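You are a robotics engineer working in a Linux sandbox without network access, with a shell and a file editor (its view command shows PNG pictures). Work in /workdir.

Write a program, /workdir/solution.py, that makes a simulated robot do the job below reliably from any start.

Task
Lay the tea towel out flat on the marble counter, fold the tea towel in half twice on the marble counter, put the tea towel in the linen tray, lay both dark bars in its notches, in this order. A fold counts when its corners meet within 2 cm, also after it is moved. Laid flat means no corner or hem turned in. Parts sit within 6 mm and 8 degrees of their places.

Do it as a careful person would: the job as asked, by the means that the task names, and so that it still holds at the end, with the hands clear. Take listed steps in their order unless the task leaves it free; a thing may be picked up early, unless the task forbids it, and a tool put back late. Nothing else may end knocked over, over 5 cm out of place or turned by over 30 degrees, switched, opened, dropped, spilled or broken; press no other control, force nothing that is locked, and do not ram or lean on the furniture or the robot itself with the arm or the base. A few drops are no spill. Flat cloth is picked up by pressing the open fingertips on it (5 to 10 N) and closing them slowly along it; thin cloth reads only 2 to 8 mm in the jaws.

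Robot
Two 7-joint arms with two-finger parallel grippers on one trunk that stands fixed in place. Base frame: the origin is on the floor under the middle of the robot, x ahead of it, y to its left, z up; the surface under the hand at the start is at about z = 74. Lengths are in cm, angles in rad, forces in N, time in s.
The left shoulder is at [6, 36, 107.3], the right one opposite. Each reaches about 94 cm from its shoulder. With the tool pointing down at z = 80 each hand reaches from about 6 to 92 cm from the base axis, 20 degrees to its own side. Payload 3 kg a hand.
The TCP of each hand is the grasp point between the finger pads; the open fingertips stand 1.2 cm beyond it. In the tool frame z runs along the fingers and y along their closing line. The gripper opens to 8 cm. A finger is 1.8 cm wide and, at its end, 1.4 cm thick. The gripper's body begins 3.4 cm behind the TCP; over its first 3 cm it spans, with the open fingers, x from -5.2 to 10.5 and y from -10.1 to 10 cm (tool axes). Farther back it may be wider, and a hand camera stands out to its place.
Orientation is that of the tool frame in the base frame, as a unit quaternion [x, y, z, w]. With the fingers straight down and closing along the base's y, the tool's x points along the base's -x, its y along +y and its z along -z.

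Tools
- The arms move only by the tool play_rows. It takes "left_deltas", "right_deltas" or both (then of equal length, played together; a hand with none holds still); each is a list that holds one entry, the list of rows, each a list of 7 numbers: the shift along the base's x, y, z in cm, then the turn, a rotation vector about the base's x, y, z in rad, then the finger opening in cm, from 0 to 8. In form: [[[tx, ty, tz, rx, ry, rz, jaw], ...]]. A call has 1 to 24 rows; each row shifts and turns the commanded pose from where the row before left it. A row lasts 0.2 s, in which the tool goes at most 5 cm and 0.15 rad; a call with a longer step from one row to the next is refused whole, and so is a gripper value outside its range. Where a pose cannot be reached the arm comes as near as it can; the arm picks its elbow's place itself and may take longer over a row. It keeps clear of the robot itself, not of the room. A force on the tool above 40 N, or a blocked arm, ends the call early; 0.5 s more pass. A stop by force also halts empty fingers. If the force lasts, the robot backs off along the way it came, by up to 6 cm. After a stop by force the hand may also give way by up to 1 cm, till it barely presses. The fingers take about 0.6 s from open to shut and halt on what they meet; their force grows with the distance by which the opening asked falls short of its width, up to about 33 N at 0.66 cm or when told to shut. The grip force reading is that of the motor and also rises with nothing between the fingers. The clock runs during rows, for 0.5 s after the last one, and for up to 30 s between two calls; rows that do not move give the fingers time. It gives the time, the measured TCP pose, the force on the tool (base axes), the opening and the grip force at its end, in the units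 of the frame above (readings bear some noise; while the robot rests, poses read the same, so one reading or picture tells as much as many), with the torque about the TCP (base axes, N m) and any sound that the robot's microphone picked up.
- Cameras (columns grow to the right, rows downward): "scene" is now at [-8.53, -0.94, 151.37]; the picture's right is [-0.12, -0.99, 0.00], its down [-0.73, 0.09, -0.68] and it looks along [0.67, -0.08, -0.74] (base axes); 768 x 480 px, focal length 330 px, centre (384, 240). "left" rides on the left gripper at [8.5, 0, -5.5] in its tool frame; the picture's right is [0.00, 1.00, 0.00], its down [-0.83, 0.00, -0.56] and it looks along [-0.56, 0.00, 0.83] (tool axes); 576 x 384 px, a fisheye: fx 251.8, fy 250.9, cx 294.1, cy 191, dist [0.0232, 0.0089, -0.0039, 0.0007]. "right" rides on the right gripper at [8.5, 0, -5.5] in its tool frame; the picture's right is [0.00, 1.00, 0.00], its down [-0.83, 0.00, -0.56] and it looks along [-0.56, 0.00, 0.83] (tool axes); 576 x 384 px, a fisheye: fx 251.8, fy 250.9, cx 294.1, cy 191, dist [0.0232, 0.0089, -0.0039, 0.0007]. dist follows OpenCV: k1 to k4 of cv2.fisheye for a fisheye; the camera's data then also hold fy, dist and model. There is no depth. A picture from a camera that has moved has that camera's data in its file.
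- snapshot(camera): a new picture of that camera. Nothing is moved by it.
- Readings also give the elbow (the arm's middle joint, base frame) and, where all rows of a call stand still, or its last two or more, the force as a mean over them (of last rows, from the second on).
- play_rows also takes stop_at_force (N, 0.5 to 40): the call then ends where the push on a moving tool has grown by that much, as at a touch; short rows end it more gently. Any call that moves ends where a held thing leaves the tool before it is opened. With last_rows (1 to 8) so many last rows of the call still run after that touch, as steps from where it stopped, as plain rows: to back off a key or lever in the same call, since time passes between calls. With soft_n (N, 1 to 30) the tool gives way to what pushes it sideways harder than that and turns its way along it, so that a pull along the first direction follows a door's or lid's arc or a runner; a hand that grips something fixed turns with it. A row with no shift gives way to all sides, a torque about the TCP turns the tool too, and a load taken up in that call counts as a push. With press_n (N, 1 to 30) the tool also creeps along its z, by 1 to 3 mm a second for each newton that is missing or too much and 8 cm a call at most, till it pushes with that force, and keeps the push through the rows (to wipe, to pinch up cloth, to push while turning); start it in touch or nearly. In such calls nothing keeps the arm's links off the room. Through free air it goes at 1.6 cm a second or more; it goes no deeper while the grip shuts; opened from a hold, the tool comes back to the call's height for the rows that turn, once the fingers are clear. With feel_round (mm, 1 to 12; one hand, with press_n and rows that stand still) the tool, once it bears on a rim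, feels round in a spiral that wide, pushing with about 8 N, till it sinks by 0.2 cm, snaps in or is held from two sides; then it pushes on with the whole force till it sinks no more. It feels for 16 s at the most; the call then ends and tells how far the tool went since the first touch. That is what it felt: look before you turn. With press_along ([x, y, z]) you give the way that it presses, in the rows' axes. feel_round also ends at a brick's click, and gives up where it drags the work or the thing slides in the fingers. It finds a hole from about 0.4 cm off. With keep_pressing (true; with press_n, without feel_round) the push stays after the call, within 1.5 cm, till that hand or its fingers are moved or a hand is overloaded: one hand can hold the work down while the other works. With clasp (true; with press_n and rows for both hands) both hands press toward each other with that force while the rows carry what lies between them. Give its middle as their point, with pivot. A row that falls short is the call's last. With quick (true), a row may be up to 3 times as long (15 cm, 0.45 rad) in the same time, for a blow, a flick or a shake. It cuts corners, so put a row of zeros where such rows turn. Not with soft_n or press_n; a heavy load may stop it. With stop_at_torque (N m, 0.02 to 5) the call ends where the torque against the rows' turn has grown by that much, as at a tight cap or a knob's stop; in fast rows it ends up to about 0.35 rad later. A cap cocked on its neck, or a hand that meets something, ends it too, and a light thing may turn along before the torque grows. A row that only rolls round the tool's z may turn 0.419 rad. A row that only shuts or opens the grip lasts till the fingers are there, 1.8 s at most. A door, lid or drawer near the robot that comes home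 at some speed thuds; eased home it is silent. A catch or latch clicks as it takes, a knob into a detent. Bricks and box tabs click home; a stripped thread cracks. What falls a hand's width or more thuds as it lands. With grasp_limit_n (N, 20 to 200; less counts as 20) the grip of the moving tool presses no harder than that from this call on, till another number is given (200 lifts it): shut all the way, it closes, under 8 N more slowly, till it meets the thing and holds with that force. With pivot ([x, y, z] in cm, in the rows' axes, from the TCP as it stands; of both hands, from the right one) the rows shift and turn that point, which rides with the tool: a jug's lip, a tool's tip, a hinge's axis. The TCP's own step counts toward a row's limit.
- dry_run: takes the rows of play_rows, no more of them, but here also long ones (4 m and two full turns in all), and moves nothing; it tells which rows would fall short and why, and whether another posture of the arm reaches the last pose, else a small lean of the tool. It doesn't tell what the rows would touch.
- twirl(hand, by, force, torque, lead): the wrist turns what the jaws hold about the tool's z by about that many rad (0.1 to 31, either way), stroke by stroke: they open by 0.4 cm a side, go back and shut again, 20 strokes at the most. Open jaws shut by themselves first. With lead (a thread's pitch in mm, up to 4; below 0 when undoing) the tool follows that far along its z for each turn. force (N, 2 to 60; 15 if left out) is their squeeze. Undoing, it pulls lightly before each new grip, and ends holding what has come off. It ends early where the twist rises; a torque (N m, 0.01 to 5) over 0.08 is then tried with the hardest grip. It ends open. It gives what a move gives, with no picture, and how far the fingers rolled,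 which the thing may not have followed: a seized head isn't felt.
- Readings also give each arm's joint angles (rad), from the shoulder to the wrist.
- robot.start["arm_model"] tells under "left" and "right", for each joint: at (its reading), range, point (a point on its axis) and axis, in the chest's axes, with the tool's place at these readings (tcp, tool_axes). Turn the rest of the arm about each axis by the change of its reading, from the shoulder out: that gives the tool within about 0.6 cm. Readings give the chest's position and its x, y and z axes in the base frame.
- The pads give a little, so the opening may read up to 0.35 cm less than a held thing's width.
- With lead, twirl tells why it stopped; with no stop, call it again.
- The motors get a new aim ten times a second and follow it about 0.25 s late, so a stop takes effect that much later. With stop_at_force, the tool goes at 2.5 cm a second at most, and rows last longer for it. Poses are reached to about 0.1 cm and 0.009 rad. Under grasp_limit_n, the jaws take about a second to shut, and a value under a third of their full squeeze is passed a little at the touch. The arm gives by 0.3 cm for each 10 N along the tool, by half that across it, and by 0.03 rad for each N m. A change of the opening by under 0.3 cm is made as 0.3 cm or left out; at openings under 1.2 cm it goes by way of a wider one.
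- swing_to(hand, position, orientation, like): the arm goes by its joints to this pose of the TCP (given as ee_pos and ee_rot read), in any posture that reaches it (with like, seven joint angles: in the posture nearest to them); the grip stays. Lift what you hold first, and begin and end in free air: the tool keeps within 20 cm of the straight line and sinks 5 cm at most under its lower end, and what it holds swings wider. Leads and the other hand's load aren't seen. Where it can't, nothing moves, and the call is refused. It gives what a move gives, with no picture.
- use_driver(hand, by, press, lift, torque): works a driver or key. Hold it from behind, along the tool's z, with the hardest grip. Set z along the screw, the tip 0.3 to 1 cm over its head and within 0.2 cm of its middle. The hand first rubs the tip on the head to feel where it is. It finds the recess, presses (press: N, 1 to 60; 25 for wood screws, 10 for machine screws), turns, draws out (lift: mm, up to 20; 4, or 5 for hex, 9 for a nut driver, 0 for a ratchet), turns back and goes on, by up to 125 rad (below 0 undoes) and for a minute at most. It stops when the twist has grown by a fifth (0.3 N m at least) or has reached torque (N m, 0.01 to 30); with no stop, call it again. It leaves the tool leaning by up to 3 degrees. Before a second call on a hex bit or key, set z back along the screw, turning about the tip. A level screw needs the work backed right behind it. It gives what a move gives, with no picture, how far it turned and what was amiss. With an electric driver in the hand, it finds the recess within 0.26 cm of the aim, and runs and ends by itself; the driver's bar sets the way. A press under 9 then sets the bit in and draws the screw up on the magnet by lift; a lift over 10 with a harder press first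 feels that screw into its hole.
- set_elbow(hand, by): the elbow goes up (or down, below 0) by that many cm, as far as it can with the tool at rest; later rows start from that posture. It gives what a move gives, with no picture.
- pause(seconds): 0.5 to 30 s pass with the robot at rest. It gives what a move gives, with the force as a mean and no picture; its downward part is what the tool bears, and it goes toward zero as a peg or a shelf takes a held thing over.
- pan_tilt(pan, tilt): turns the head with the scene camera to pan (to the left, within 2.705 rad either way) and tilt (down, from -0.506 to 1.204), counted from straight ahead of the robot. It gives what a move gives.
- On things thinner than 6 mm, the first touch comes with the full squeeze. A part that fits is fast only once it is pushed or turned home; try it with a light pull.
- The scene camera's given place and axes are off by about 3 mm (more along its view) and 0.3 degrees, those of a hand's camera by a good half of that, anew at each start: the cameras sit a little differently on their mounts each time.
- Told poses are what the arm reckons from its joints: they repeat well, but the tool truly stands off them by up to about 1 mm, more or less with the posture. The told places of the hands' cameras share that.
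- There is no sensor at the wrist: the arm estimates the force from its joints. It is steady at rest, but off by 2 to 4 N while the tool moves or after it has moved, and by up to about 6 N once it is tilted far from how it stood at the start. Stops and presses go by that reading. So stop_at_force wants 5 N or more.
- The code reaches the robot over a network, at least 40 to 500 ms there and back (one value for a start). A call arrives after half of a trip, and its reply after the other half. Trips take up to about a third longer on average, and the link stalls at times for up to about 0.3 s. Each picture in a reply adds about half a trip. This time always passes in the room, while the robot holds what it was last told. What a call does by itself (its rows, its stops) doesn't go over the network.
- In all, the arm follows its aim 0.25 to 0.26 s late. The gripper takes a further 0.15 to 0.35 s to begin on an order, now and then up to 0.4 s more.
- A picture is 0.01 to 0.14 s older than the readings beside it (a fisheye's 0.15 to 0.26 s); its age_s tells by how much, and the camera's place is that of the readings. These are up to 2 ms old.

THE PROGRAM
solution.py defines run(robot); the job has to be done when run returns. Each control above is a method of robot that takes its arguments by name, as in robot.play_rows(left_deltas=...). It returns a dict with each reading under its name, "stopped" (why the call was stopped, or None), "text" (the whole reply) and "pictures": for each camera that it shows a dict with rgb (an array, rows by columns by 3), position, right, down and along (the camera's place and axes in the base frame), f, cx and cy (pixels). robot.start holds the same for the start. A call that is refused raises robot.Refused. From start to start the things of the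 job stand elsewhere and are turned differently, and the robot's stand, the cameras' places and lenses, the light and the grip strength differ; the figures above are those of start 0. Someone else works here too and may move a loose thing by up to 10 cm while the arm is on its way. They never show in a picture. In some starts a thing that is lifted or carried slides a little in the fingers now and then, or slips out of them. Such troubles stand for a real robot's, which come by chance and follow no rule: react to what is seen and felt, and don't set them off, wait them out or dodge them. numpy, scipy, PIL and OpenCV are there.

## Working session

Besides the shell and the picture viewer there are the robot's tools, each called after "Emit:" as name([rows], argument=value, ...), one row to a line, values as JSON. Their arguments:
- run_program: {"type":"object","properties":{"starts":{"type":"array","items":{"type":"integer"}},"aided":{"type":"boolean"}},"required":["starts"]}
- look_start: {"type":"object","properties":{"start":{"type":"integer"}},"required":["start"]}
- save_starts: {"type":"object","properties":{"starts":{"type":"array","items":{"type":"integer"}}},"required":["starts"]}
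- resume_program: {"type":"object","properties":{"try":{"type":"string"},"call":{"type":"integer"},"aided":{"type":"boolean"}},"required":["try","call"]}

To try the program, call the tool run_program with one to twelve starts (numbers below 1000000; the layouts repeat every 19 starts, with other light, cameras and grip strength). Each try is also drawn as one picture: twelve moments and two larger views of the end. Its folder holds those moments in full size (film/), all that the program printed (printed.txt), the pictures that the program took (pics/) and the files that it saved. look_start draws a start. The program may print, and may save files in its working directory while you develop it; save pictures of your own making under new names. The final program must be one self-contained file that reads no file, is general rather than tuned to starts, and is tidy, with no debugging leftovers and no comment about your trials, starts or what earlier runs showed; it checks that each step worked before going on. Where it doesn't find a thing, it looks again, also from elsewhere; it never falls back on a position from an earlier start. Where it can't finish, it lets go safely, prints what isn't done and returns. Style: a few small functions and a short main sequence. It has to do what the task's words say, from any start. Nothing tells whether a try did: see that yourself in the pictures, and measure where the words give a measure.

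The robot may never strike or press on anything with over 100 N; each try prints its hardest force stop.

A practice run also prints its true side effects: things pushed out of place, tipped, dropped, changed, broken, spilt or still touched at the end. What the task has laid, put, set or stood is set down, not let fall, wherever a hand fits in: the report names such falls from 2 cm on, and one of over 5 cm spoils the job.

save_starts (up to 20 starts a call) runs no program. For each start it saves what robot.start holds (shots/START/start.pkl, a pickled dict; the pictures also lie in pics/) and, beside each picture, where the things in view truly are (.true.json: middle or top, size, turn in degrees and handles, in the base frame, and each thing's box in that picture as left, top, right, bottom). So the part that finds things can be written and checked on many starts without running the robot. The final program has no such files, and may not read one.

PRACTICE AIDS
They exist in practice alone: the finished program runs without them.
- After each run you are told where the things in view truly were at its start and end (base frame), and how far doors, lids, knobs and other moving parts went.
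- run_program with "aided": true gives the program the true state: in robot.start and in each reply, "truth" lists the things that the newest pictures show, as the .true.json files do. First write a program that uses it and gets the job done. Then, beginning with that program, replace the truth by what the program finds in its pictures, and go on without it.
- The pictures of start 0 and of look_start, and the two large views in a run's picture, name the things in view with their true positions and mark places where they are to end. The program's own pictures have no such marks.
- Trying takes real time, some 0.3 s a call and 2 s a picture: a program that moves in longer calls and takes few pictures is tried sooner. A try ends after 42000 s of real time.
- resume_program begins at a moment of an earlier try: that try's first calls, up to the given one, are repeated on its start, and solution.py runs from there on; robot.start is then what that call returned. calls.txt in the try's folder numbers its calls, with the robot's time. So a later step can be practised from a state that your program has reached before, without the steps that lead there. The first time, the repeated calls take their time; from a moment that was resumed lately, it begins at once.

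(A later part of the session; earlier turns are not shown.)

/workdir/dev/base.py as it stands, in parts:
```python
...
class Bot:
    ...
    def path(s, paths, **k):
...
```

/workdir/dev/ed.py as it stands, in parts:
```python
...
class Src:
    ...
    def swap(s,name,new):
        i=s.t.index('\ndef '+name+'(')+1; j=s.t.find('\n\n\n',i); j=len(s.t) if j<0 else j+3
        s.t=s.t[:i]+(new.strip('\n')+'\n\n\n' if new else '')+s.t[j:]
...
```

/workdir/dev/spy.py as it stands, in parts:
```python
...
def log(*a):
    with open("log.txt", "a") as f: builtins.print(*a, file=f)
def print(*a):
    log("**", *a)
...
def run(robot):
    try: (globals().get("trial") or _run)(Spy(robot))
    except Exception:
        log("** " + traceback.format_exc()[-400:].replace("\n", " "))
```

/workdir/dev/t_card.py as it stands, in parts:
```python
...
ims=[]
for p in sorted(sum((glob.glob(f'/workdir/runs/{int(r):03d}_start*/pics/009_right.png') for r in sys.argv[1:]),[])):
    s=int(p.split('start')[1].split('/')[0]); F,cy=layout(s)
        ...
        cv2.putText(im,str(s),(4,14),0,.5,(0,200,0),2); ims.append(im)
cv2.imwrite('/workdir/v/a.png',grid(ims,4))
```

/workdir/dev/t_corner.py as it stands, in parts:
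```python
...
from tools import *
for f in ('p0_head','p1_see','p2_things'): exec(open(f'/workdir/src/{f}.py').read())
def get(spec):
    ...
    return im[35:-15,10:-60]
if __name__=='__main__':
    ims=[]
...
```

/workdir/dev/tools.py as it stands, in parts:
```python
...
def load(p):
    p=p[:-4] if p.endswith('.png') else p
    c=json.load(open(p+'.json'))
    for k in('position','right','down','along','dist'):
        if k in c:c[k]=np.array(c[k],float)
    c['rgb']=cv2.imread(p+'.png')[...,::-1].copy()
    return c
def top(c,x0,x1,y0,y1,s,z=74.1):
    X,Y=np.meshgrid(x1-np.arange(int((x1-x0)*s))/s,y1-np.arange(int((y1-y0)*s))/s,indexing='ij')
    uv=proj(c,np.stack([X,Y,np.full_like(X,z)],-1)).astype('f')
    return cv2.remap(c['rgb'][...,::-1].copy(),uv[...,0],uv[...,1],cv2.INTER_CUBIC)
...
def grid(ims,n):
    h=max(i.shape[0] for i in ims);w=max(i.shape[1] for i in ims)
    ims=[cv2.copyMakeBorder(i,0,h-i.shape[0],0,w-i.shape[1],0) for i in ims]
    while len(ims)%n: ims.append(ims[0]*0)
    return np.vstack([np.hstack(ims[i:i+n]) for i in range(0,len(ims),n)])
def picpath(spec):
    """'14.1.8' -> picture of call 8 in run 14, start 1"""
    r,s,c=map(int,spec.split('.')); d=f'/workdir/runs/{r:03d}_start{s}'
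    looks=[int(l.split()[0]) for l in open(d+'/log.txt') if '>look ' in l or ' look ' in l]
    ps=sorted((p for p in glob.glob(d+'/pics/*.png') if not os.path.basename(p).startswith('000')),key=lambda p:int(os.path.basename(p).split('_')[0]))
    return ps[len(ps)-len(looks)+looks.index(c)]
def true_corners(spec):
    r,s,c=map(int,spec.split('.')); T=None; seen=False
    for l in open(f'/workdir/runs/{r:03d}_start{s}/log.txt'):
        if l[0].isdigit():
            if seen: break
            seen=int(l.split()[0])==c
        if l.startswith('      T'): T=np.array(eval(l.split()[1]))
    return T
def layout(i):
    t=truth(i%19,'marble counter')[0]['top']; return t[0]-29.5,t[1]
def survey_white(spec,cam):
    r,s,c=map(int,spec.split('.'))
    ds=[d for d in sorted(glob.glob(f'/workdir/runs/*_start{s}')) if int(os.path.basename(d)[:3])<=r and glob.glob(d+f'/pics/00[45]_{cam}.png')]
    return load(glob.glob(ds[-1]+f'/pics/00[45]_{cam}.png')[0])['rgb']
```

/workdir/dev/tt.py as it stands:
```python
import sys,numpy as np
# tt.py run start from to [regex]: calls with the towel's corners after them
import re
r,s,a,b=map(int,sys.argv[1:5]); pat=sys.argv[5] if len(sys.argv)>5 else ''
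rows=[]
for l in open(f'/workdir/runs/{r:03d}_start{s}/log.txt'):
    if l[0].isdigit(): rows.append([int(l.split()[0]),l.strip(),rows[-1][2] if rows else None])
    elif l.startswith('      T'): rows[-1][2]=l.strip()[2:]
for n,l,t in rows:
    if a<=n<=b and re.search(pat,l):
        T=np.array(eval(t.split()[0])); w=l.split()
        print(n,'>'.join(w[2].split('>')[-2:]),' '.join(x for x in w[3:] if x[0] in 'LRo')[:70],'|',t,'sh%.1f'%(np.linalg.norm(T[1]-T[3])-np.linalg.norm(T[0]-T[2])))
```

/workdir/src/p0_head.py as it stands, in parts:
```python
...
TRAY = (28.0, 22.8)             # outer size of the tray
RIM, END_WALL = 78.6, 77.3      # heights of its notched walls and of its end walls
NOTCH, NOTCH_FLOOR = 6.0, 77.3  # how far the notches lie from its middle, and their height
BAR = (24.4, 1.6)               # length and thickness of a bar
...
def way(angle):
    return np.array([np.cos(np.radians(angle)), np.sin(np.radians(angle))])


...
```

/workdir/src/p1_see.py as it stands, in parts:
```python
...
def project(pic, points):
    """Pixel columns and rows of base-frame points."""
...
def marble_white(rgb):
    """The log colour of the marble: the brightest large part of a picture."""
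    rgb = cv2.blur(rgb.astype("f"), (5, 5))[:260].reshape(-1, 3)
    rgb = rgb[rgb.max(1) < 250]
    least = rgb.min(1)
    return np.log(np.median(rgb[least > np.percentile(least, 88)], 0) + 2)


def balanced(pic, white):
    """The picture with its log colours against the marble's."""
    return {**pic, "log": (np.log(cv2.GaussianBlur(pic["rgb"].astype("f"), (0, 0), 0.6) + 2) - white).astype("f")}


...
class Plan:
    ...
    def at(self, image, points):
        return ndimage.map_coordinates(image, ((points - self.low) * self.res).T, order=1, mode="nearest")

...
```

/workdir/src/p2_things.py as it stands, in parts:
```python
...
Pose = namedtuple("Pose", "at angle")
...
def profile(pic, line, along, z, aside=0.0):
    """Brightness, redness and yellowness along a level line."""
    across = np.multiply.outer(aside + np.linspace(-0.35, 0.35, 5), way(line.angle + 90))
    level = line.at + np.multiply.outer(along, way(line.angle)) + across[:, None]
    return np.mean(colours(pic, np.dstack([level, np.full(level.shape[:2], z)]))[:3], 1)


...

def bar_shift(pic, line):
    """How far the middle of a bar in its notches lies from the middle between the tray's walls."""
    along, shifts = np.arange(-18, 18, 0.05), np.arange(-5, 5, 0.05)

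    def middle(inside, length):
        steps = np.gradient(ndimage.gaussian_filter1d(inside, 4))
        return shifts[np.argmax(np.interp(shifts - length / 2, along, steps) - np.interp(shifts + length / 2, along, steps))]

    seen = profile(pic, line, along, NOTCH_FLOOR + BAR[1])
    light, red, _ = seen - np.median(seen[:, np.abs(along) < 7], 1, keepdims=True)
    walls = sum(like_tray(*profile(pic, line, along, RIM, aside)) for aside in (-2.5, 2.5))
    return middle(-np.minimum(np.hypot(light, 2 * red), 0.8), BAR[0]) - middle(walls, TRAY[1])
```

```bash
cd /workdir; cat dev/t_bar.py; python - <<'E'
import glob,re,numpy as np
for d in sorted(glob.glob('runs/04[2-6]_start*')):
    Y=B=None; sh=[]
    for l in open(d+'/log.txt'):
        if l.startswith('      Y'): Y=np.array(eval(l.split()[1]))
        if l.startswith('      B'): B=[np.array(eval(x)) for x in l.split()[1:]]
        if 'bar_shift' in l and l.startswith('   '): sh.append(l.split()[1])
    if B is None or Y is None: continue
    a=np.radians(Y[-1]); u=np.array([np.cos(a),np.sin(a)]); v=np.array([-u[1],u[0]])
    print(d[5:],'yaw',Y[-1],[ '%.1f/%.2f/z%.1f/t%.0f'%((b[:2]-Y[:2])@u,(b[:2]-Y[:2])@v,b[2],b[4]) for b in sorted(B,key=lambda b:-b[0])],sh)
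E
```

```text
import sys,time;sys.path.insert(0,'/workdir/dev')
from tools import *
exec(''.join(open(f).read() for f in sorted(glob.glob('/workdir/src/p[012]*.py'))))
def truthB(spec):
    r,s,c=map(int,spec.split('.')); B=Y=None; seen=False
    for l in open(f'/workdir/runs/{r:03d}_start{s}/log.txt'):
        if l[0].isdigit():
            if seen: break
            seen=int(l.split()[0])==c
        if l.startswith('      B'): B=[eval(x) for x in l.split()[1:]]
        if l.startswith('      Y'): Y=eval(l.split()[1])
    return B,Y
specs=sys.argv[1:]
if len(specs)==1 and '.' not in specs[0]:
    specs=[f"{specs[0]}.{d.split('start')[1]}.{l.split()[0]}" for d in sorted(glob.glob(f'runs/{int(specs[0]):03d}_start*')) for l in open(d+'/log.txt') if 'lay_bars>see_tray>look' in l]
for spec in specs:
    s=int(spec.split('.')[1]); F,cy=layout(s); path=picpath(spec); c=load(path); pic=balanced(c,marble_white(survey_white(spec,'right')))
    trays=find_boxes(pic,Counter(F,cy+50.5),TRAY_BOX); B,Y=truthB(spec)
    if not trays: print(spec,'no tray'); continue
    out=[]
    for line in notch_lines(trays[0]):
        sh=bar_shift(pic,line) if bar_lies_in(pic,line) else None
        t=[(round(float((np.array(b[:2])-Y[:2])@way(Y[3]+180)),2),b[2]) for b in B if b[2]>76 and abs(b[0]-line.at[0])<2]
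        out.append(f'{sh if sh is None else round(sh,2)} vs {t}')
    print(spec,(trays[0].at-Y[:2]).round(2),round(trays[0].angle-Y[3]-90,1),out)
042_start0 yaw -90.0 ['-0.2/6.00/z78.0/t0', '-0.5/-17.00/z74.8/t0'] ['None', 'None', '0.15', 'None', '0.15', 'None', '0.15', 'None', 'None', 'None']
042_start1 yaw -90.0 ['0.3/6.00/z78.0/t0', '0.2/-5.90/z78.0/t0'] ['None', 'None', '-0.12', 'None', '-0.1', '-0.05']
042_start10 yaw -90.0 ['0.2/6.10/z78.0/t0', '-0.3/-6.00/z78.0/t0'] ['None', 'None', '0.3', 'None', '0.25', 'None', '0.5', 'None', '-0.1', 'None']
042_start11 yaw -90.0 ['-0.1/5.90/z78.0/t0', '-0.3/-6.10/z78.0/t0'] ['None', 'None', '0.2', 'None', '0.2', '0.4']
042_start13 yaw -90.0 ['0.9/-18.40/z74.8/t0', '-6.4/-21.00/z74.8/t0'] ['None', 'None', 'None', 'None', 'None', 'None', 'None', 'None', 'None', 'None']
042_start14 yaw -90.0 ['-0.1/6.00/z78.0/t0', '-1.5/-18.80/z74.8/t0'] ['None', 'None', 'None', 'None', 'None', 'None', 'None', 'None', 'None', 'None']
042_start15 yaw -90.0 ['-0.2/6.10/z78.0/t0', '-0.1/-5.90/z78.0/t0'] ['None', 'None', '0.32', 'None', '0.32', '0.23']
042_start2 yaw -90.0 ['0.1/6.10/z78.0/t0', '0.1/-5.90/z78.0/t0'] ['None', 'None', '0.7', 'None', '0.08', 'None', '0.07', '0.6', '0.03', '0.0']
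042_start4 yaw -90.0 ['0.2/6.10/z78.0/t0', '-0.6/-17.20/z74.8/t0'] ['None', 'None', 'None', 'None', 'None', 'None', 'None', 'None', 'None', 'None']
042_start6 yaw -90.0 ['0.0/6.00/z78.0/t0', '-0.3/-6.00/z78.0/t0'] ['None', 'None', 'None', 'None', '0.12', 'None', '0.12', '0.35']
042_start7 yaw -90.0 ['-0.5/-18.30/z74.8/t0', '-1.3/-24.10/z74.8/t0'] []
042_start9 yaw -90.0 ['7.2/-18.20/z74.8/t0', '-7.4/-24.40/z74.8/t0'] []
043_start100 yaw -90.0 ['0.0/6.00/z78.0/t0', '0.1/-6.00/z78.0/t0'] ['0.3', '-0.4']
043_start101 yaw -91.0 ['0.6/6.01/z78.0/t0', '0.4/-5.89/z78.0/t0'] ['0.5', '-0.25', '0.5', '-0.3', '0.05']
043_start102 yaw -90.0 ['0.3/5.90/z78.0/t0', '0.4/-6.10/z78.0/t0'] ['0.6', '-0.05', '-0.05']
043_start103 yaw -90.0 ['0.0/5.90/z78.0/t0', '-0.0/-6.10/z78.0/t0'] ['-0.1', '-0.2']
043_start105 yaw -90.0 ['-0.1/6.00/z78.0/t0', '0.1/-6.00/z78.0/t0'] ['0.15', '-0.25']
043_start106 yaw -90.0 ['0.1/6.10/z78.0/t0', '-0.0/-6.10/z78.0/t0'] ['0.0', '0.25']
044_start100 yaw -90.0 ['0.0/6.10/z78.0/t0', '-0.0/-5.90/z78.0/t0'] ['-0.4', '-0.3']
044_start101 yaw -90.0 ['0.2/6.00/z78.0/t0', '-0.0/-6.10/z78.0/t0'] ['0.1', '0.4']
044_start102 yaw -110.0 ['0.6/5.96/z78.0/t0', '12.1/-14.76/z74.8/t0'] []
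044_start104 yaw -90.0 ['0.0/5.90/z78.0/t0', '0.2/-6.10/z78.0/t0'] ['-0.35', '-0.5']
044_start105 yaw -91.0 ['-0.1/6.00/z78.0/t0', '0.2/-6.00/z78.0/t0'] ['0.0', '-0.4']
044_start106 yaw -90.0 ['0.0/5.90/z78.0/t0', '0.2/-6.00/z78.0/t0'] ['0.15', '0.0']
045_start11 yaw -90.0 ['-1.3/-18.90/z74.8/t0', '-14.0/-24.10/z74.8/t0'] []
045_start13 yaw -90.0 ['0.9/-18.50/z74.8/t0', '-6.8/-23.10/z74.8/t0'] []
045_start16 yaw -90.0 ['-8.1/-19.30/z74.8/t0', '-0.3/-25.20/z74.8/t0'] []
045_start2 yaw -90.0 ['-4.7/-18.10/z74.8/t0', '-9.8/-22.90/z74.8/t0'] []
045_start29 yaw -90.0 ['-11.6/-18.20/z74.8/t0', '-5.9/-25.60/z74.8/t0'] []
045_start43 yaw -90.0 ['3.1/-18.10/z74.8/t0', '-0.4/-23.20/z74.8/t0'] []
046_start19 yaw -90.0 ['0.0/6.00/z78.0/t0', '-0.2/-6.00/z78.0/t0'] ['0.2', '0.4']
046_start20 yaw -90.0 ['0.2/6.10/z78.0/t0', '-0.1/-5.90/z78.0/t0'] ['-0.5', '-0.3']
046_start22 yaw -90.0 ['0.1/6.10/z78.0/t0', '0.2/-6.00/z78.0/t0'] ['0.25', '0.15']
046_start25 yaw -87.0 ['0.1/5.90/z78.0/t0', '-1.4/-5.63/z77.7/t10'] ['0.3', '2.05']
046_start27 yaw -90.0 ['0.1/6.00/z78.0/t0', '0.2/-6.00/z78.0/t0'] ['-0.1', '-0.1']
046_start28 yaw -90.0 ['0.1/5.90/z78.0/t0', '0.1/-6.10/z78.0/t0'] ['0.15', '-0.4']
046_start31 yaw -90.0 ['0.1/6.00/z78.0/t0', '-29.4/-17.40/z74.8/t0'] []
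046_start33 yaw -90.0 ['0.1/5.90/z78.0/t0', '0.3/-6.10/z78.0/t0'] ['-1.05', '-0.8']
```

```bash
cd /workdir; cat dev/tools.py | head -60; cat > dev/t_shift.py <<'E'
import sys;sys.path.insert(0,'/workdir/dev')
from tools import *
exec(''.join(open(f).read() for f in sorted(glob.glob('/workdir/src/p[012]*.py'))))
def cases(runs):
    for d in sorted(sum((glob.glob(f'/workdir/keep/{int(r):03d}_start*') for r in runs),[])):
        name=d.split('/')[-1]; r,s=map(int,name.split('_start')); B=Y=line=None
        for l in open(f'/workdir/runs/{name}/log.txt'):
            if l.startswith('      B'): B=[eval(x) for x in l.split()[1:]]
            if l.startswith('      Y'): Y=eval(l.split()[1])
            if l.startswith('   line'): v=eval(l.split()[1]); line=Pose(np.array(v[:2]),v[2])
            if l[0].isdigit() and 'sits_well>look' in l:
                spec=f'{r}.{s}.{l.split()[0]}'; b=min(B,key=lambda b:abs(b[0]-line.at[0]))
                yield spec,balanced(load(picpath(spec)),marble_white(survey_white(spec,'right'))),line,(np.array(b[:2])-Y[:2])@way(Y[3]+180),(np.array(b[:2])-line.at)@way(line.angle)
if __name__=='__main__':
    ims=[]
    for spec,pic,line,t,t2 in cases(sys.argv[1:]):
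        sh=bar_shift(pic,line); print(spec,'%.2f true %.2f vs line %.2f'%(sh,t,t2))
        a,c=np.meshgrid(np.arange(16,-16,-0.045),np.arange(3,-3,-0.045))
        pts=np.dstack([line.at+a[...,None]*way(line.angle)+c[...,None]*way(line.angle-90),np.full(a.shape,78.9)])
        u,v=project(pic,pts); im=cv2.remap(pic['rgb'][...,::-1].copy(),u.astype('f'),v.astype('f'),cv2.INTER_LINEAR)
        im=np.clip(im.astype('f')*200/np.percentile(im,90),0,255).astype('u1'); cv2.putText(im,'%s %.2f/%.2f'%(spec,sh,t),(200,14),0,.5,(0,220,0),2)
        if abs(sh-t)>0.38: ims.append(im)
    cv2.imwrite('/workdir/v/a.png',grid(ims,2))
E
python dev/t_shift.py 44 46
```

```text
import cv2,numpy as np,json,pickle,glob,os,sys
def proj(c,P):
    d=np.asarray(P,float)-c['position']
    x,y,z=d@c['right'],d@c['down'],d@c['along']
    if 'dist' in c:
        r=np.maximum(np.hypot(x,y),1e-9);th=np.arctan2(r,z);k=c['dist']
        td=th*(1+k[0]*th**2+k[1]*th**4+k[2]*th**6+k[3]*th**8)
        return np.stack([c['cx']+c['f']*td*x/r,c['cy']+c['fy']*td*y/r],-1)
    return np.stack([c['cx']+c['f']*x/z,c['cy']+c['f']*y/z],-1)
def load(p):
    p=p[:-4] if p.endswith('.png') else p
    c=json.load(open(p+'.json'))
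    for k in('position','right','down','along','dist'):
        if k in c:c[k]=np.array(c[k],float)
    c['rgb']=cv2.imread(p+'.png')[...,::-1].copy()
    return c
def top(c,x0,x1,y0,y1,s,z=74.1):
    X,Y=np.meshgrid(x1-np.arange(int((x1-x0)*s))/s,y1-np.arange(int((y1-y0)*s))/s,indexing='ij')
    uv=proj(c,np.stack([X,Y,np.full_like(X,z)],-1)).astype('f')
    return cv2.remap(c['rgb'][...,::-1].copy(),uv[...,0],uv[...,1],cv2.INTER_CUBIC)
def truth(i,name):
    out=[]
    for c in('scene','left','right'):
        for x in json.load(open(f'/workdir/shots/{i}/pics/000_{c}.true.json'))['things']:
            x.pop('box',None)
            if x['name']==name and x not in out: out.append(x)
    return out
def grid(ims,n):
    h=max(i.shape[0] for i in ims);w=max(i.shape[1] for i in ims)
    ims=[cv2.copyMakeBorder(i,0,h-i.shape[0],0,w-i.shape[1],0) for i in ims]
    while len(ims)%n: ims.append(ims[0]*0)
    return np.vstack([np.hstack(ims[i:i+n]) for i in range(0,len(ims),n)])
def picpath(spec):
    """'14.1.8' -> picture of call 8 in run 14, start 1"""
    r,s,c=map(int,spec.split('.')); d=f'/workdir/runs/{r:03d}_start{s}'
    looks=[int(l.split()[0]) for l in open(d+'/log.txt') if '>look ' in l or ' look ' in l]
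    ps=sorted((p for p in glob.glob(d+'/pics/*.png') if not os.path.basename(p).startswith('000')),key=lambda p:int(os.path.basename(p).split('_')[0]))
    return ps[len(ps)-len(looks)+looks.index(c)]
def true_corners(spec):
    r,s,c=map(int,spec.split('.')); T=None; seen=False
    for l in open(f'/workdir/runs/{r:03d}_start{s}/log.txt'):
        if l[0].isdigit():
            if seen: break
            seen=int(l.split()[0])==c
        if l.startswith('      T'): T=np.array(eval(l.split()[1]))
    return T
def layout(i):
    t=truth(i%19,'marble counter')[0]['top']; return t[0]-29.5,t[1]
def survey_white(spec,cam):
    r,s,c=map(int,spec.split('.'))
    ds=[d for d in sorted(glob.glob(f'/workdir/runs/*_start{s}')) if int(os.path.basename(d)[:3])<=r and glob.glob(d+f'/pics/00[45]_{cam}.png')]
    return load(glob.glob(ds[-1]+f'/pics/00[45]_{cam}.png')[0])['rgb']
44.100.275 -0.40 true 0.00 vs line 0.27
44.100.277 -0.30 true -0.00 vs line 0.22
44.101.331 0.10 true -0.20 vs line -0.05
44.101.333 0.40 true -0.00 vs line 0.14
44.104.158 -0.35 true 0.00 vs line -0.06
44.104.160 -0.50 true -0.20 vs line -0.16
44.105.166 0.00 true 0.10 vs line 0.04
44.105.168 -0.35 true -0.20 vs line -0.18
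44.106.171 0.15 true 0.00 vs line 0.03
44.106.173 0.00 true -0.20 vs line -0.12
46.19.129 0.20 true 0.00 vs line -0.16
46.19.131 0.40 true 0.20 vs line 0.23
46.20.139 -0.50 true -0.20 vs line 0.13
46.20.141 -0.30 true 0.10 vs line 0.44
46.22.214 0.30 true -0.10 vs line -0.18
46.22.216 0.15 true -0.20 vs line -0.29
46.25.133 0.30 true -0.11 vs line -0.25
46.25.135 2.05 true 1.40 vs line 1.31
46.27.128 -0.10 true -0.10 vs line -0.00
46.27.130 -0.10 true -0.20 vs line 0.04
46.28.222 0.15 true -0.10 vs line 0.04
46.28.224 -0.40 true -0.10 vs line 0.07
46.33.146 -1.05 true -0.10 vs line 0.31
46.33.148 -0.80 true -0.30 vs line 0.11
```

View /workdir/v/a.png

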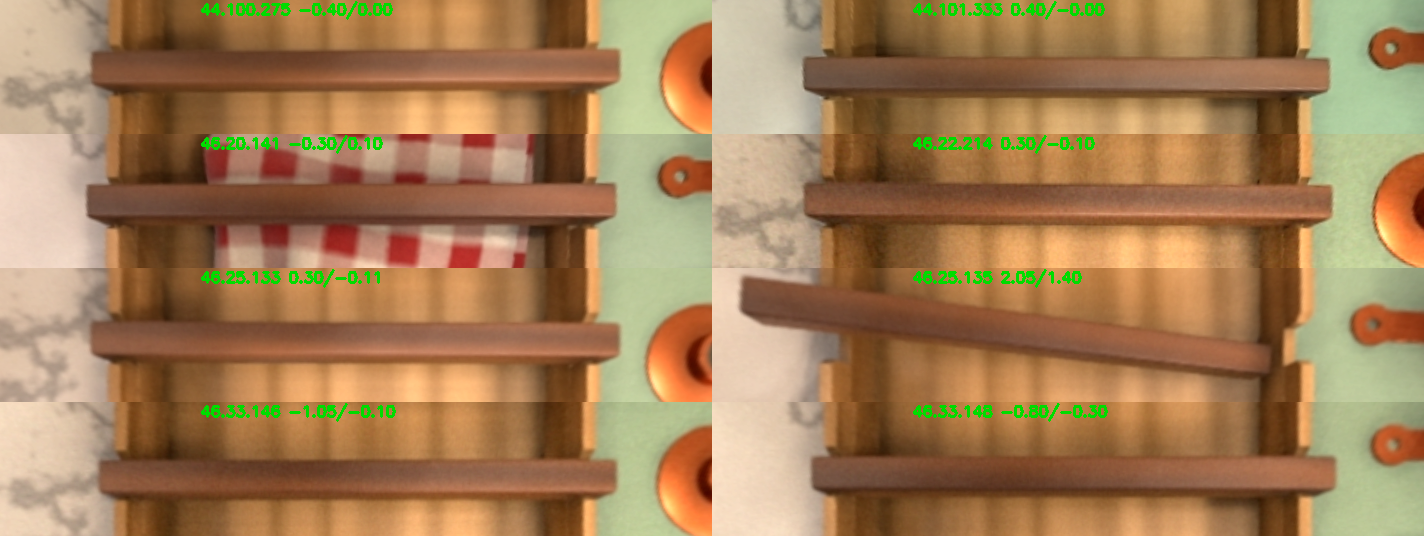

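```bash
cd /workdir; sed -n '/^112 /,/^132 /p' runs/046_start25/log.txt | grep -v "^      T" | cut -c1-170 | sed 's/lay_bars>//' | tail -32; echo; grep -n -B7 -m1 "Y .*-1[01][0-9].0" runs/044_start102/log.txt | grep -v "      T" | cut -c1-170
```

```text
116 [249] fetch_bar>move_bar>take_bar>move R[61.5,-46.1,81.6] F[-2,0,-1] o3.08
117 [251] fetch_bar>move_bar>take_bar>feel R[61.6,-46.1,79.3] F[-5,1,-2] o3.08 STOP stopped in row 7 (right hand): the force on the tool changed by as muc
      B [74.4,-52.1,78.0,-90.0,0.0] [62.3,-46.4,77.3,-91.0,8.0]
** Laying a bar again: something is in the fingers' way
118 [252] fetch_bar>move_bar>release>grip R[61.5,-46.1,79.3] F[-4,0,-1] o3.08
      B [74.4,-52.1,78.0,-90.0,0.0] [62.2,-46.4,77.3,-92.0,8.0]
119 [254] fetch_bar>move_bar>release>rise>move R[61.6,-46.0,88.0] F[-3,-1,0] o3.08
120 [257] see_tray>move R[51.1,-49.0,106.0] F[-2,0,-2] o8.02
121 [0] see_tray>look right
   find_boxes (28.0, 22.8) 74.0 [68.51,-51.95,0.03]
   find_boxes (24.4, 1.6) 77.3 [61.43,-46.27,82.57] [73.68,-52.05,90.03]
122 [260] fetch_bar>move_bar>take_bar>move R[61.5,-46.2,81.5] F[-2,0,0] o3.08
123 [262] fetch_bar>move_bar>take_bar>feel R[61.4,-46.3,78.5] F[-4,1,0] o3.08
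      B [74.4,-52.1,78.0,-90.0,0.0] [62.1,-46.4,77.3,-93.0,8.0]
124 [264] fetch_bar>move_bar>take_bar>grip R[61.4,-46.4,78.5] F[-4,1,0] o1.52
      B [74.2,-52.1,78.0,-90.0,0.0] [61.4,-46.4,77.3,-98.0,8.0]
      Y [68.3,-52.0,76.3,-90.0]
125 [265] fetch_bar>move_bar>take_bar>move R[61.4,-46.3,83.0] F[-3,2,-3] o1.52
      B [74.2,-52.1,78.0,-90.0,0.0] [61.4,-46.3,81.8,-98.0,8.0]
      Y [68.3,-51.9,76.3,-89.0]
126 [266] fetch_bar>move_bar>seat_bar>move R[62.6,-52.0,81.3] F[-2,4,-1] o1.52
      B [74.3,-52.7,78.0,-87.0,0.0] [62.6,-52.0,80.1,-91.0,8.0]
      Y [68.3,-53.0,76.3,-87.0]
127 [268] fetch_bar>move_bar>seat_bar>feel R[62.6,-52.0,78.9] F[-1,2,-1] o1.52 STOP stopped in row 7 (right hand): the force on the tool changed by as muc
      B [74.2,-52.9,78.0,-87.0,0.0] [62.6,-52.0,77.7,-90.0,10.0]
      Y [68.3,-53.1,76.3,-87.0]
128 [269] fetch_bar>move_bar>release>grip R[62.6,-52.0,78.9] F[-1,2,-1] o3.12
129 [271] fetch_bar>move_bar>release>rise>move R[62.5,-52.0,88.0] F[-4,1,-3] o3.12
130 [274] see_tray>move R[51.2,-49.0,105.9] F[-1,1,-2] o7.94
131 [0] see_tray>look right
   find_boxes (28.0, 22.8) 74.0 [68.17,-52.99,3.29]
132 [276] <genexpr>>sits_well>move R[77.1,-52.4,90.0] F[-4,1,1] o7.94

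231-   find_boxes (24.4, 1.6) 77.3 [42.26,-52.46,90.28]
232-   find_boxes (24.4, 1.6) 74.0 [43.19,-51.5,89.87] [66.48,-51.9,89.19]
233-135 [281] lay_bars>fetch_bar>stroke>move R[43.2,-51.5,88.1] F[0,0,0] o0.0
234-136 [282] lay_bars>fetch_bar>stroke>touch_down>move R[43.1,-51.5,80.5] F[0,0,0] o0.0
235-137 [284] lay_bars>fetch_bar>stroke>touch_down>feel R[43.2,-51.5,78.4] F[0,0,1] o0.0 STOP stopped in row 6 (right hand): the force on the tool changed by as muc
236-138 [288] lay_bars>fetch_bar>stroke>press R[43.2,-36.5,78.4] F[0,-4,3] o0.0
237-      B [62.6,-45.1,78.0,-110.0,0.0] [39.2,-48.8,74.8,-98.0,0.0]
238:      Y [57.2,-42.5,76.3,-110.0]
```

```bash
cd /workdir; cat dev/ed.py; python - <<'E'
import sys; sys.path.insert(0,'dev')
from ed import Src
with Src('p2_things') as s:
    s.swap('bar_shift','''def bar_shift(pic, line):
    """How far the middle of a bar in its notches lies from the middle between the tray's walls."""
    along = np.arange(-17, 17, 0.05)

    def middle(inside, length):
        steps = np.gradient(ndimage.gaussian_filter1d(inside, 3))
        score = np.where(np.abs(along - along[:, None] - length) < 0.8, steps[:, None] - steps, 0)
        return along[list(np.unravel_index(score.argmax(), score.shape))].mean()

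    seen = profile(pic, line, along, NOTCH_FLOOR + BAR[1])
    light, red, _ = seen - np.median(seen[:, np.abs(along) < 7], 1, keepdims=True)
    walls = sum(profile(pic, line, along, RIM, aside)[1:].sum(0) for aside in (-2.5, 2.5))
    return middle(-np.minimum(np.hypot(light, 2 * red), 0.8), BAR[0]) - middle(np.minimum(walls, 1.2), TRAY[1])
''')
E
python dev/t_shift.py 44 46 | awk '{printf "%s:%s/%s  ", $1,$2,$4} NR%4==0{print ""}'
```

```text
import re
class Src:
    def __init__(s,name): s.p='/workdir/src/'+name+'.py'; s.t=open(s.p).read()
    def __enter__(s): return s
    def __exit__(s,*e):
        if not e[0]: open(s.p,'w').write(s.t.rstrip('\n')+'\n')
    def swap(s,name,new):
        i=s.t.index('\ndef '+name+'(')+1; j=s.t.find('\n\n\n',i); j=len(s.t) if j<0 else j+3
        s.t=s.t[:i]+(new.strip('\n')+'\n\n\n' if new else '')+s.t[j:]
    def method(s,name,new):
        i=s.t.index('\n    def '+name+'(')+1; j=s.t.find('\n\n    def ',i); j=len(s.t) if j<0 else j+2
        s.t=s.t[:i]+(new.strip('\n')+'\n\n' if new else '')+s.t[j:]
    def sub(s,a,b,n=1):
        assert s.t.count(a)>=1 and (n==0 or s.t.count(a)==n),(a,s.t.count(a)); s.t=s.t.replace(a,b)
44.100.275:-0.03/0.00  44.100.277:0.05/-0.00  44.101.331:-0.13/-0.20  44.101.333:0.03/-0.00  
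44.104.158:0.00/0.00  44.104.160:-0.20/-0.20  44.105.166:0.13/0.10  44.105.168:-0.15/-0.20  
44.106.171:0.00/0.00  44.106.173:-0.18/-0.20  46.19.129:0.05/0.00  46.19.131:0.23/0.20  
46.20.139:-0.15/-0.20  46.20.141:0.05/0.10  46.22.214:-0.03/-0.10  46.22.216:-0.23/-0.20  
46.25.133:0.00/-0.11  46.25.135:3.15/1.40  46.27.128:-0.10/-0.10  46.27.130:-0.10/-0.20  
46.28.222:-0.10/-0.10  46.28.224:-0.10/-0.10  46.33.146:-0.33/-0.10  46.33.148:-0.28/-0.30  
```

```bash
cd /workdir; sed -n '/^103 /,/^115 /p' runs/046_start25/log.txt | grep -v "^      T" | cut -c1-170 | sed 's/lay_bars>//' | tail -24; grep -n "STOP.*left the" runs/046_start25/log.txt | cut -c1-150; python dev/tt.py 46 27 80 110 "fold_again|pat" | cut -c1-200
```

```text
103 [0] see_tray>look right
   find_boxes (28.0, 22.8) 74.0 [68.4,-51.85,0.26]
   find_boxes (24.4, 1.6) 77.3 [48.89,-52.7,85.85] [73.54,-51.93,90.04]
   find_boxes (24.4, 1.6) 74.0 [49.6,-51.69,85.3] [76.53,-51.07,88.19]
104 [227] fetch_bar>move_bar>take_bar>move R[53.6,-52.0,88.0] F[-3,-1,-1] o3.08
105 [0] fetch_bar>move_bar>take_bar>look right
   fit_box [49.65,-51.7,85.38]
106 [230] fetch_bar>move_bar>take_bar>move R[49.6,-51.6,79.5] F[-2,1,1] o3.08
      B [74.4,-52.1,78.0,-90.0,0.0] [49.8,-50.2,74.8,-95.0,0.0]
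107 [233] fetch_bar>move_bar>take_bar>feel R[49.8,-51.7,75.6] F[-5,0,1] o3.08
      B [74.4,-52.1,78.0,-90.0,0.0] [50.0,-46.1,74.8,-95.0,0.0]
108 [234] fetch_bar>move_bar>take_bar>grip R[49.8,-51.7,75.6] F[-5,0,1] o1.56
      B [74.4,-52.1,78.0,-90.0,0.0] [50.2,-46.2,74.8,-94.0,0.0]
109 [236] fetch_bar>move_bar>take_bar>move R[49.6,-51.7,82.9] F[-2,1,-1] o1.56
      B [74.4,-52.1,78.0,-90.0,0.0] [50.1,-46.1,82.2,-94.0,0.0]
110 [237] fetch_bar>move_bar>seat_bar>move R[62.4,-51.8,81.3] F[-2,0,-2] o1.56
      B [74.4,-52.1,78.0,-90.0,0.0] [62.3,-46.2,80.5,-89.0,0.0]
111 [239] fetch_bar>move_bar>seat_bar>feel R[62.4,-52.0,78.7] F[-2,0,-1] o1.56 STOP stopped in row 7 (right hand): the force on the tool changed by as muc
      B [74.4,-52.1,78.0,-90.0,0.0] [62.4,-46.3,78.1,-90.0,2.0]
112 [240] fetch_bar>move_bar>release>grip R[62.4,-51.9,78.7] F[-3,0,-1] o3.15
      B [74.4,-52.1,78.0,-90.0,0.0] [62.4,-46.3,77.3,-90.0,8.0]
113 [242] fetch_bar>move_bar>release>rise>move R[62.3,-51.9,88.0] F[-3,-1,0] o3.15
114 [245] see_tray>move R[51.3,-49.1,106.0] F[-2,0,-2] o8.02
115 [0] see_tray>look right
82:48 [105] spread>spread_by_corner>pinch_mate>pinch>press R[53.0,-4.2,75.4] F[-2,1,1] o1.25 STOP stopped in row 10 (right hand): the held thing left 
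80 see_cloth>look  | [[45.2,36.0,74.2],[45.7,-9.6,74.2],[46.7,-10.6,74.1],[46.6,35.1,74.1]] 0.51 75.6 sh-1.9
81 touch_down>move L[53.4,-9.2,80.5] o5.32 | [[45.2,36.0,74.2],[45.7,-9.6,74.2],[46.7,-10.6,74.1],[46.6,35.1,74.1]] 0.51 75.6 sh-1.9
82 touch_down>feel L[53.2,-9.1,76.3] o5.32 | [[45.2,36.0,74.2],[45.7,-9.6,74.2],[46.7,-10.6,74.1],[46.6,35.1,74.1]] 0.51 75.6 sh-1.9
83 pinch>press L[53.5,-7.4,75.4] o1.33 | [[44.9,35.3,74.2],[46.7,-9.9,74.2],[47.6,-10.7,74.1],[46.3,34.5,74.1]] 0.49 76.2 sh-1.7
84 pinch>grip L[53.4,-7.3,75.4] o1.16 | [[44.9,35.3,74.2],[46.7,-9.8,74.4],[47.7,-10.6,74.1],[46.3,34.5,74.1]] 0.49 76.3 sh-1.7
85 fold_end>move L[53.2,-4.2,79.4] o1.16 | [[44.9,35.3,74.2],[46.9,-7.6,79.5],[46.8,-10.8,74.1],[46.3,34.5,74.1]] 0.49 80.5 sh-3.7
86 fold_end>move L[53.4,32.1,76.6] o1.16 | [[44.9,35.8,74.2],[46.6,33.8,77.2],[42.2,13.1,75.1],[46.3,34.9,74.1]] 0.29 78.0 sh-19.6
87 release>grip L[53.4,32.1,76.6] o6.99 | [[44.8,35.8,74.2],[46.6,34.4,76.0],[42.1,13.1,75.1],[46.3,34.9,74.1]] 0.29 77.9 sh-20.9
88 rise>move L[53.4,32.0,87.9] o6.99 | [[44.8,35.8,74.2],[46.5,34.5,75.8],[42.1,13.1,75.1],[46.3,34.9,74.1]] 0.29 77.9 sh-21.1
89 view>move L[52.3,25.8,99.0] o1.53 | [[44.8,35.8,74.2],[46.5,34.5,75.8],[42.1,13.1,75.1],[46.3,34.9,74.1]] 0.29 77.9 sh-21.1
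90 see_cloth>look  | [[44.8,35.8,74.2],[46.5,34.5,75.8],[42.1,13.1,75.1],[46.3,34.9,74.1]] 0.29 77.9 sh-21.1
91 touch_down>move L[46.6,33.2,80.5] o0.0 | [[44.8,35.8,74.2],[46.5,34.5,75.8],[42.1,13.1,75.1],[46.3,34.9,74.1]] 0.29 77.9 sh-21.1
92 touch_down>feel L[46.7,33.0,76.2] o0.0 | [[44.8,35.8,74.1],[46.1,34.5,74.8],[42.1,13.1,75.1],[46.3,35.0,74.1]] 0.29 77.9 sh-22.0
93 pat>press L[46.7,33.1,75.7] o0.0 | [[44.8,35.8,74.1],[46.0,34.5,74.4],[42.1,13.1,75.1],[46.3,34.9,74.1]] 0.29 77.9 sh-22.3
94 rise>move L[46.6,33.1,87.9] o0.0 | [[44.8,35.8,74.1],[46.3,34.5,75.4],[42.1,13.1,75.1],[46.3,35.0,74.1]] 0.29 77.9 sh-21.5
```

```bash
cd /workdir; cat > dev/f2q.py <<'E'
import sys,glob,re,numpy as np
# fold 2: opening at the grip and after the first lift, heights of the two corners there, spread at the end
for d in sorted(sum((glob.glob(f'runs/{int(r):03d}_start*') for r in sys.argv[1:]),[])):
    rows=[]
    if not glob.glob(d+'/log.txt'): continue
    for l in open(d+'/log.txt'):
        if l[0].isdigit(): rows.append([l.strip(),rows[-1][1] if rows else None])
        elif l.startswith('      T'): rows[-1][1]=np.array(eval(l.split()[1]))
    out=''
    for i,(l,T) in enumerate(rows):
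        w=l.split()[2]; o=re.findall(r' o(\S+)',l)
        sp=lambda k: max(np.linalg.norm((a-b)[:k]) for a in T for b in T)
        if re.search('fold_(end|again).*pinch>grip',w): out+=' | grip '+o[0]
        if re.search('fold_(end|again)>move',w): out+=' '+o[0]+(' z'+str(np.sort(T[:,2])[2:].tolist()) if 'pinch' in rows[i-1][0] else '')
        if re.search('fold_(end|again)>release>rise',w): out+=' -> %.1f/%.1f'%(sp(2),sp(3))
        if re.search('pat>rise',w): out+=' pat %.1f/%.1f'%(sp(2),sp(3))
        if re.search('take_corners>grip',w): out+=' clamp '+o[0]+' %.1f/%.1f'%(sp(2),sp(3))
        if re.search('lay_in_tray>release>rise',w): out+=' tray %.1f/%.1f'%(sp(2),sp(3))
        if re.search('check_stowed>view>move',w): out+=' end %.1f/%.1f'%(sp(2),sp(3))
    if out: print(d[5:],out)
E
python dev/f2q.py $(seq 25 46)
```

```text
042_start11  | grip 0.44 0.44 z[77.9, 78.1] 0.44 -> 3.1/3.3 clamp 0.52 3.9/4.3 end 4.0/4.0
042_start2  | grip 0.65 0.6 z[76.6, 76.9] 0.6 -> 1.8/2.6 clamp 0.45 1.7/1.8 end 1.9/2.2
042_start4  | grip 0.64 0.49 z[76.2, 76.4] 0.49 -> 1.2/1.9 clamp 0.46 1.4/1.6 end 2.6/2.8
043_start101  | grip 0.75 0.63 z[76.7, 77.4] 0.63 -> 2.3/2.7 clamp 0.54 2.0/2.0 end 2.1/2.4
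043_start103  | grip 0.53 0.5 z[76.4, 77.6] 0.5 -> 0.9/2.5 clamp 0.56 0.9/1.1 end 0.6/1.3
044_start104  | grip 0.29 0.29 z[76.8, 78.4] 0.29 -> 46.1/46.1 | grip 0.48 0.22 z[74.4, 78.8] 0.22 -> 46.1/46.1 | grip 0.29 0.29 z[76.2, 78.9] 0.29 -> 46.2/46.2
044_start106  | grip 0.29 0.29 z[78.6, 79.3] 0.29 -> 46.4/46.4 | grip 1.01 0.92 z[74.9, 80.4] 0.92 -> 29.1/29.2
046_start20  | grip 0.64 0.62 z[77.1, 77.2] 0.62 -> 1.1/1.8 clamp 0.46 1.1/1.5 tray 0.9/1.4 end 0.9/1.4
046_start27  | grip 1.16 1.16 z[74.2, 79.5] 1.16 -> 22.9/22.9 pat 22.9/22.9
046_start31  | grip 0.84 0.55 z[76.6, 77.6] 0.58 -> 1.1/2.3 pat 1.0/1.5 clamp 0.43 1.1/1.5 tray 5.2/5.3 end 5.2/5.2
```

```bash
cd /workdir; cat > dev/trayv.py <<'E'
import sys;sys.path.insert(0,'/workdir/dev')
from tools import *
# trayv.py cols run[.start]... : the looks at the towel in the tray, with the true corners
ims=[]
for a in sys.argv[2:]:
    r,*s=a.split('.')
    for d in sorted(glob.glob(f'/workdir/runs/{int(r):03d}_start'+(s[0] if s else '*'))):
        st=int(d.split('start')[1])
        for l in open(d+'/log.txt'):
            if 'check_stowed' in l and 'see_cloth>look' in l:
                spec=f'{int(r)}.{st}.{l.split()[0]}'; F,cy=layout(st); c=load(picpath(spec)); k=13
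                im=top(c,F+11,F+45,cy-52,cy-24,k,75.7); im=np.clip(im.astype('f')*210/np.percentile(im,90),0,255).astype('u1')
                T=true_corners(spec)
                if T is not None:
                    for p in T: cv2.circle(im,(int((cy-24-p[1])*k),int((F+45-p[0])*k)),2,(255,0,0),-1)
                    spec+=' %.1f'%max(np.linalg.norm(a-b) for a in T for b in T)
                cv2.putText(im,spec,(4,14),0,.5,(0,200,0),2); ims.append(im)
cv2.imwrite('/workdir/v/a.png',grid(ims,int(sys.argv[1])))
E
python dev/trayv.py 4 46.20 46.31;  python dev/tt.py 46 20 90 110 "take_corners|lay_in" | cut -c1-200
```

```text
90 take_corners R[34.4,8.2,75.4] o1.44 | [[32.2,8.2,76.5],[33.3,8.6,77.5],[33.1,9.1,77.2],[33.1,8.4,75.7]] 0.26 77.5 sh0.4
91 take_corners>grip R[34.5,8.2,75.6] o0.46 | [[32.5,8.2,77.0],[32.4,8.2,77.2],[32.9,9.0,77.0],[33.5,8.4,76.2]] 0.25 77.2 sh0.6
92 take_corners>move R[49.4,8.1,103.8] o0.43 | [[49.3,8.1,106.1],[49.4,8.1,106.3],[49.5,8.9,105.8],[49.3,8.3,105.0]] 0.08 106.3 sh0.4
93 lay_in_tray>move R[75.8,-27.8,105.4] o0.43 | [[75.7,-27.8,107.7],[75.8,-27.7,107.9],[75.4,-27.0,107.4],[75.6,-27.7,106.6]] 0.07 107.9 sh0.4
94 lay_in_tray>rest  | [[75.7,-27.7,107.7],[75.8,-27.6,107.9],[75.4,-27.0,107.4],[75.6,-27.7,106.6]] 0.07 107.9 sh0.5
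95 lay_in_tray>move R[57.3,-42.4,82.0] o0.43 | [[56.8,-42.7,84.2],[56.8,-42.7,84.5],[56.5,-41.9,84.0],[56.9,-42.5,83.1]] 0.22 84.5 sh0.5
96 lay_in_tray>feel R[55.2,-43.8,79.4] o0.43 | [[54.5,-44.3,81.5],[54.4,-44.2,81.8],[54.2,-43.5,81.4],[54.7,-44.0,80.5]] 0.24 81.8 sh0.5
97 release>grip R[55.2,-43.8,79.4] o4.03 | [[53.5,-43.7,79.2],[54.0,-43.2,79.3],[53.9,-43.0,79.2],[53.4,-43.8,78.1]] 0.24 79.3 sh0.7
98 rise>move R[55.1,-43.8,88.0] o4.03 | [[50.9,-45.8,75.1],[51.1,-45.5,76.2],[51.3,-45.0,75.8],[51.4,-45.2,74.9]] 0.25 77.3 sh0.2
```

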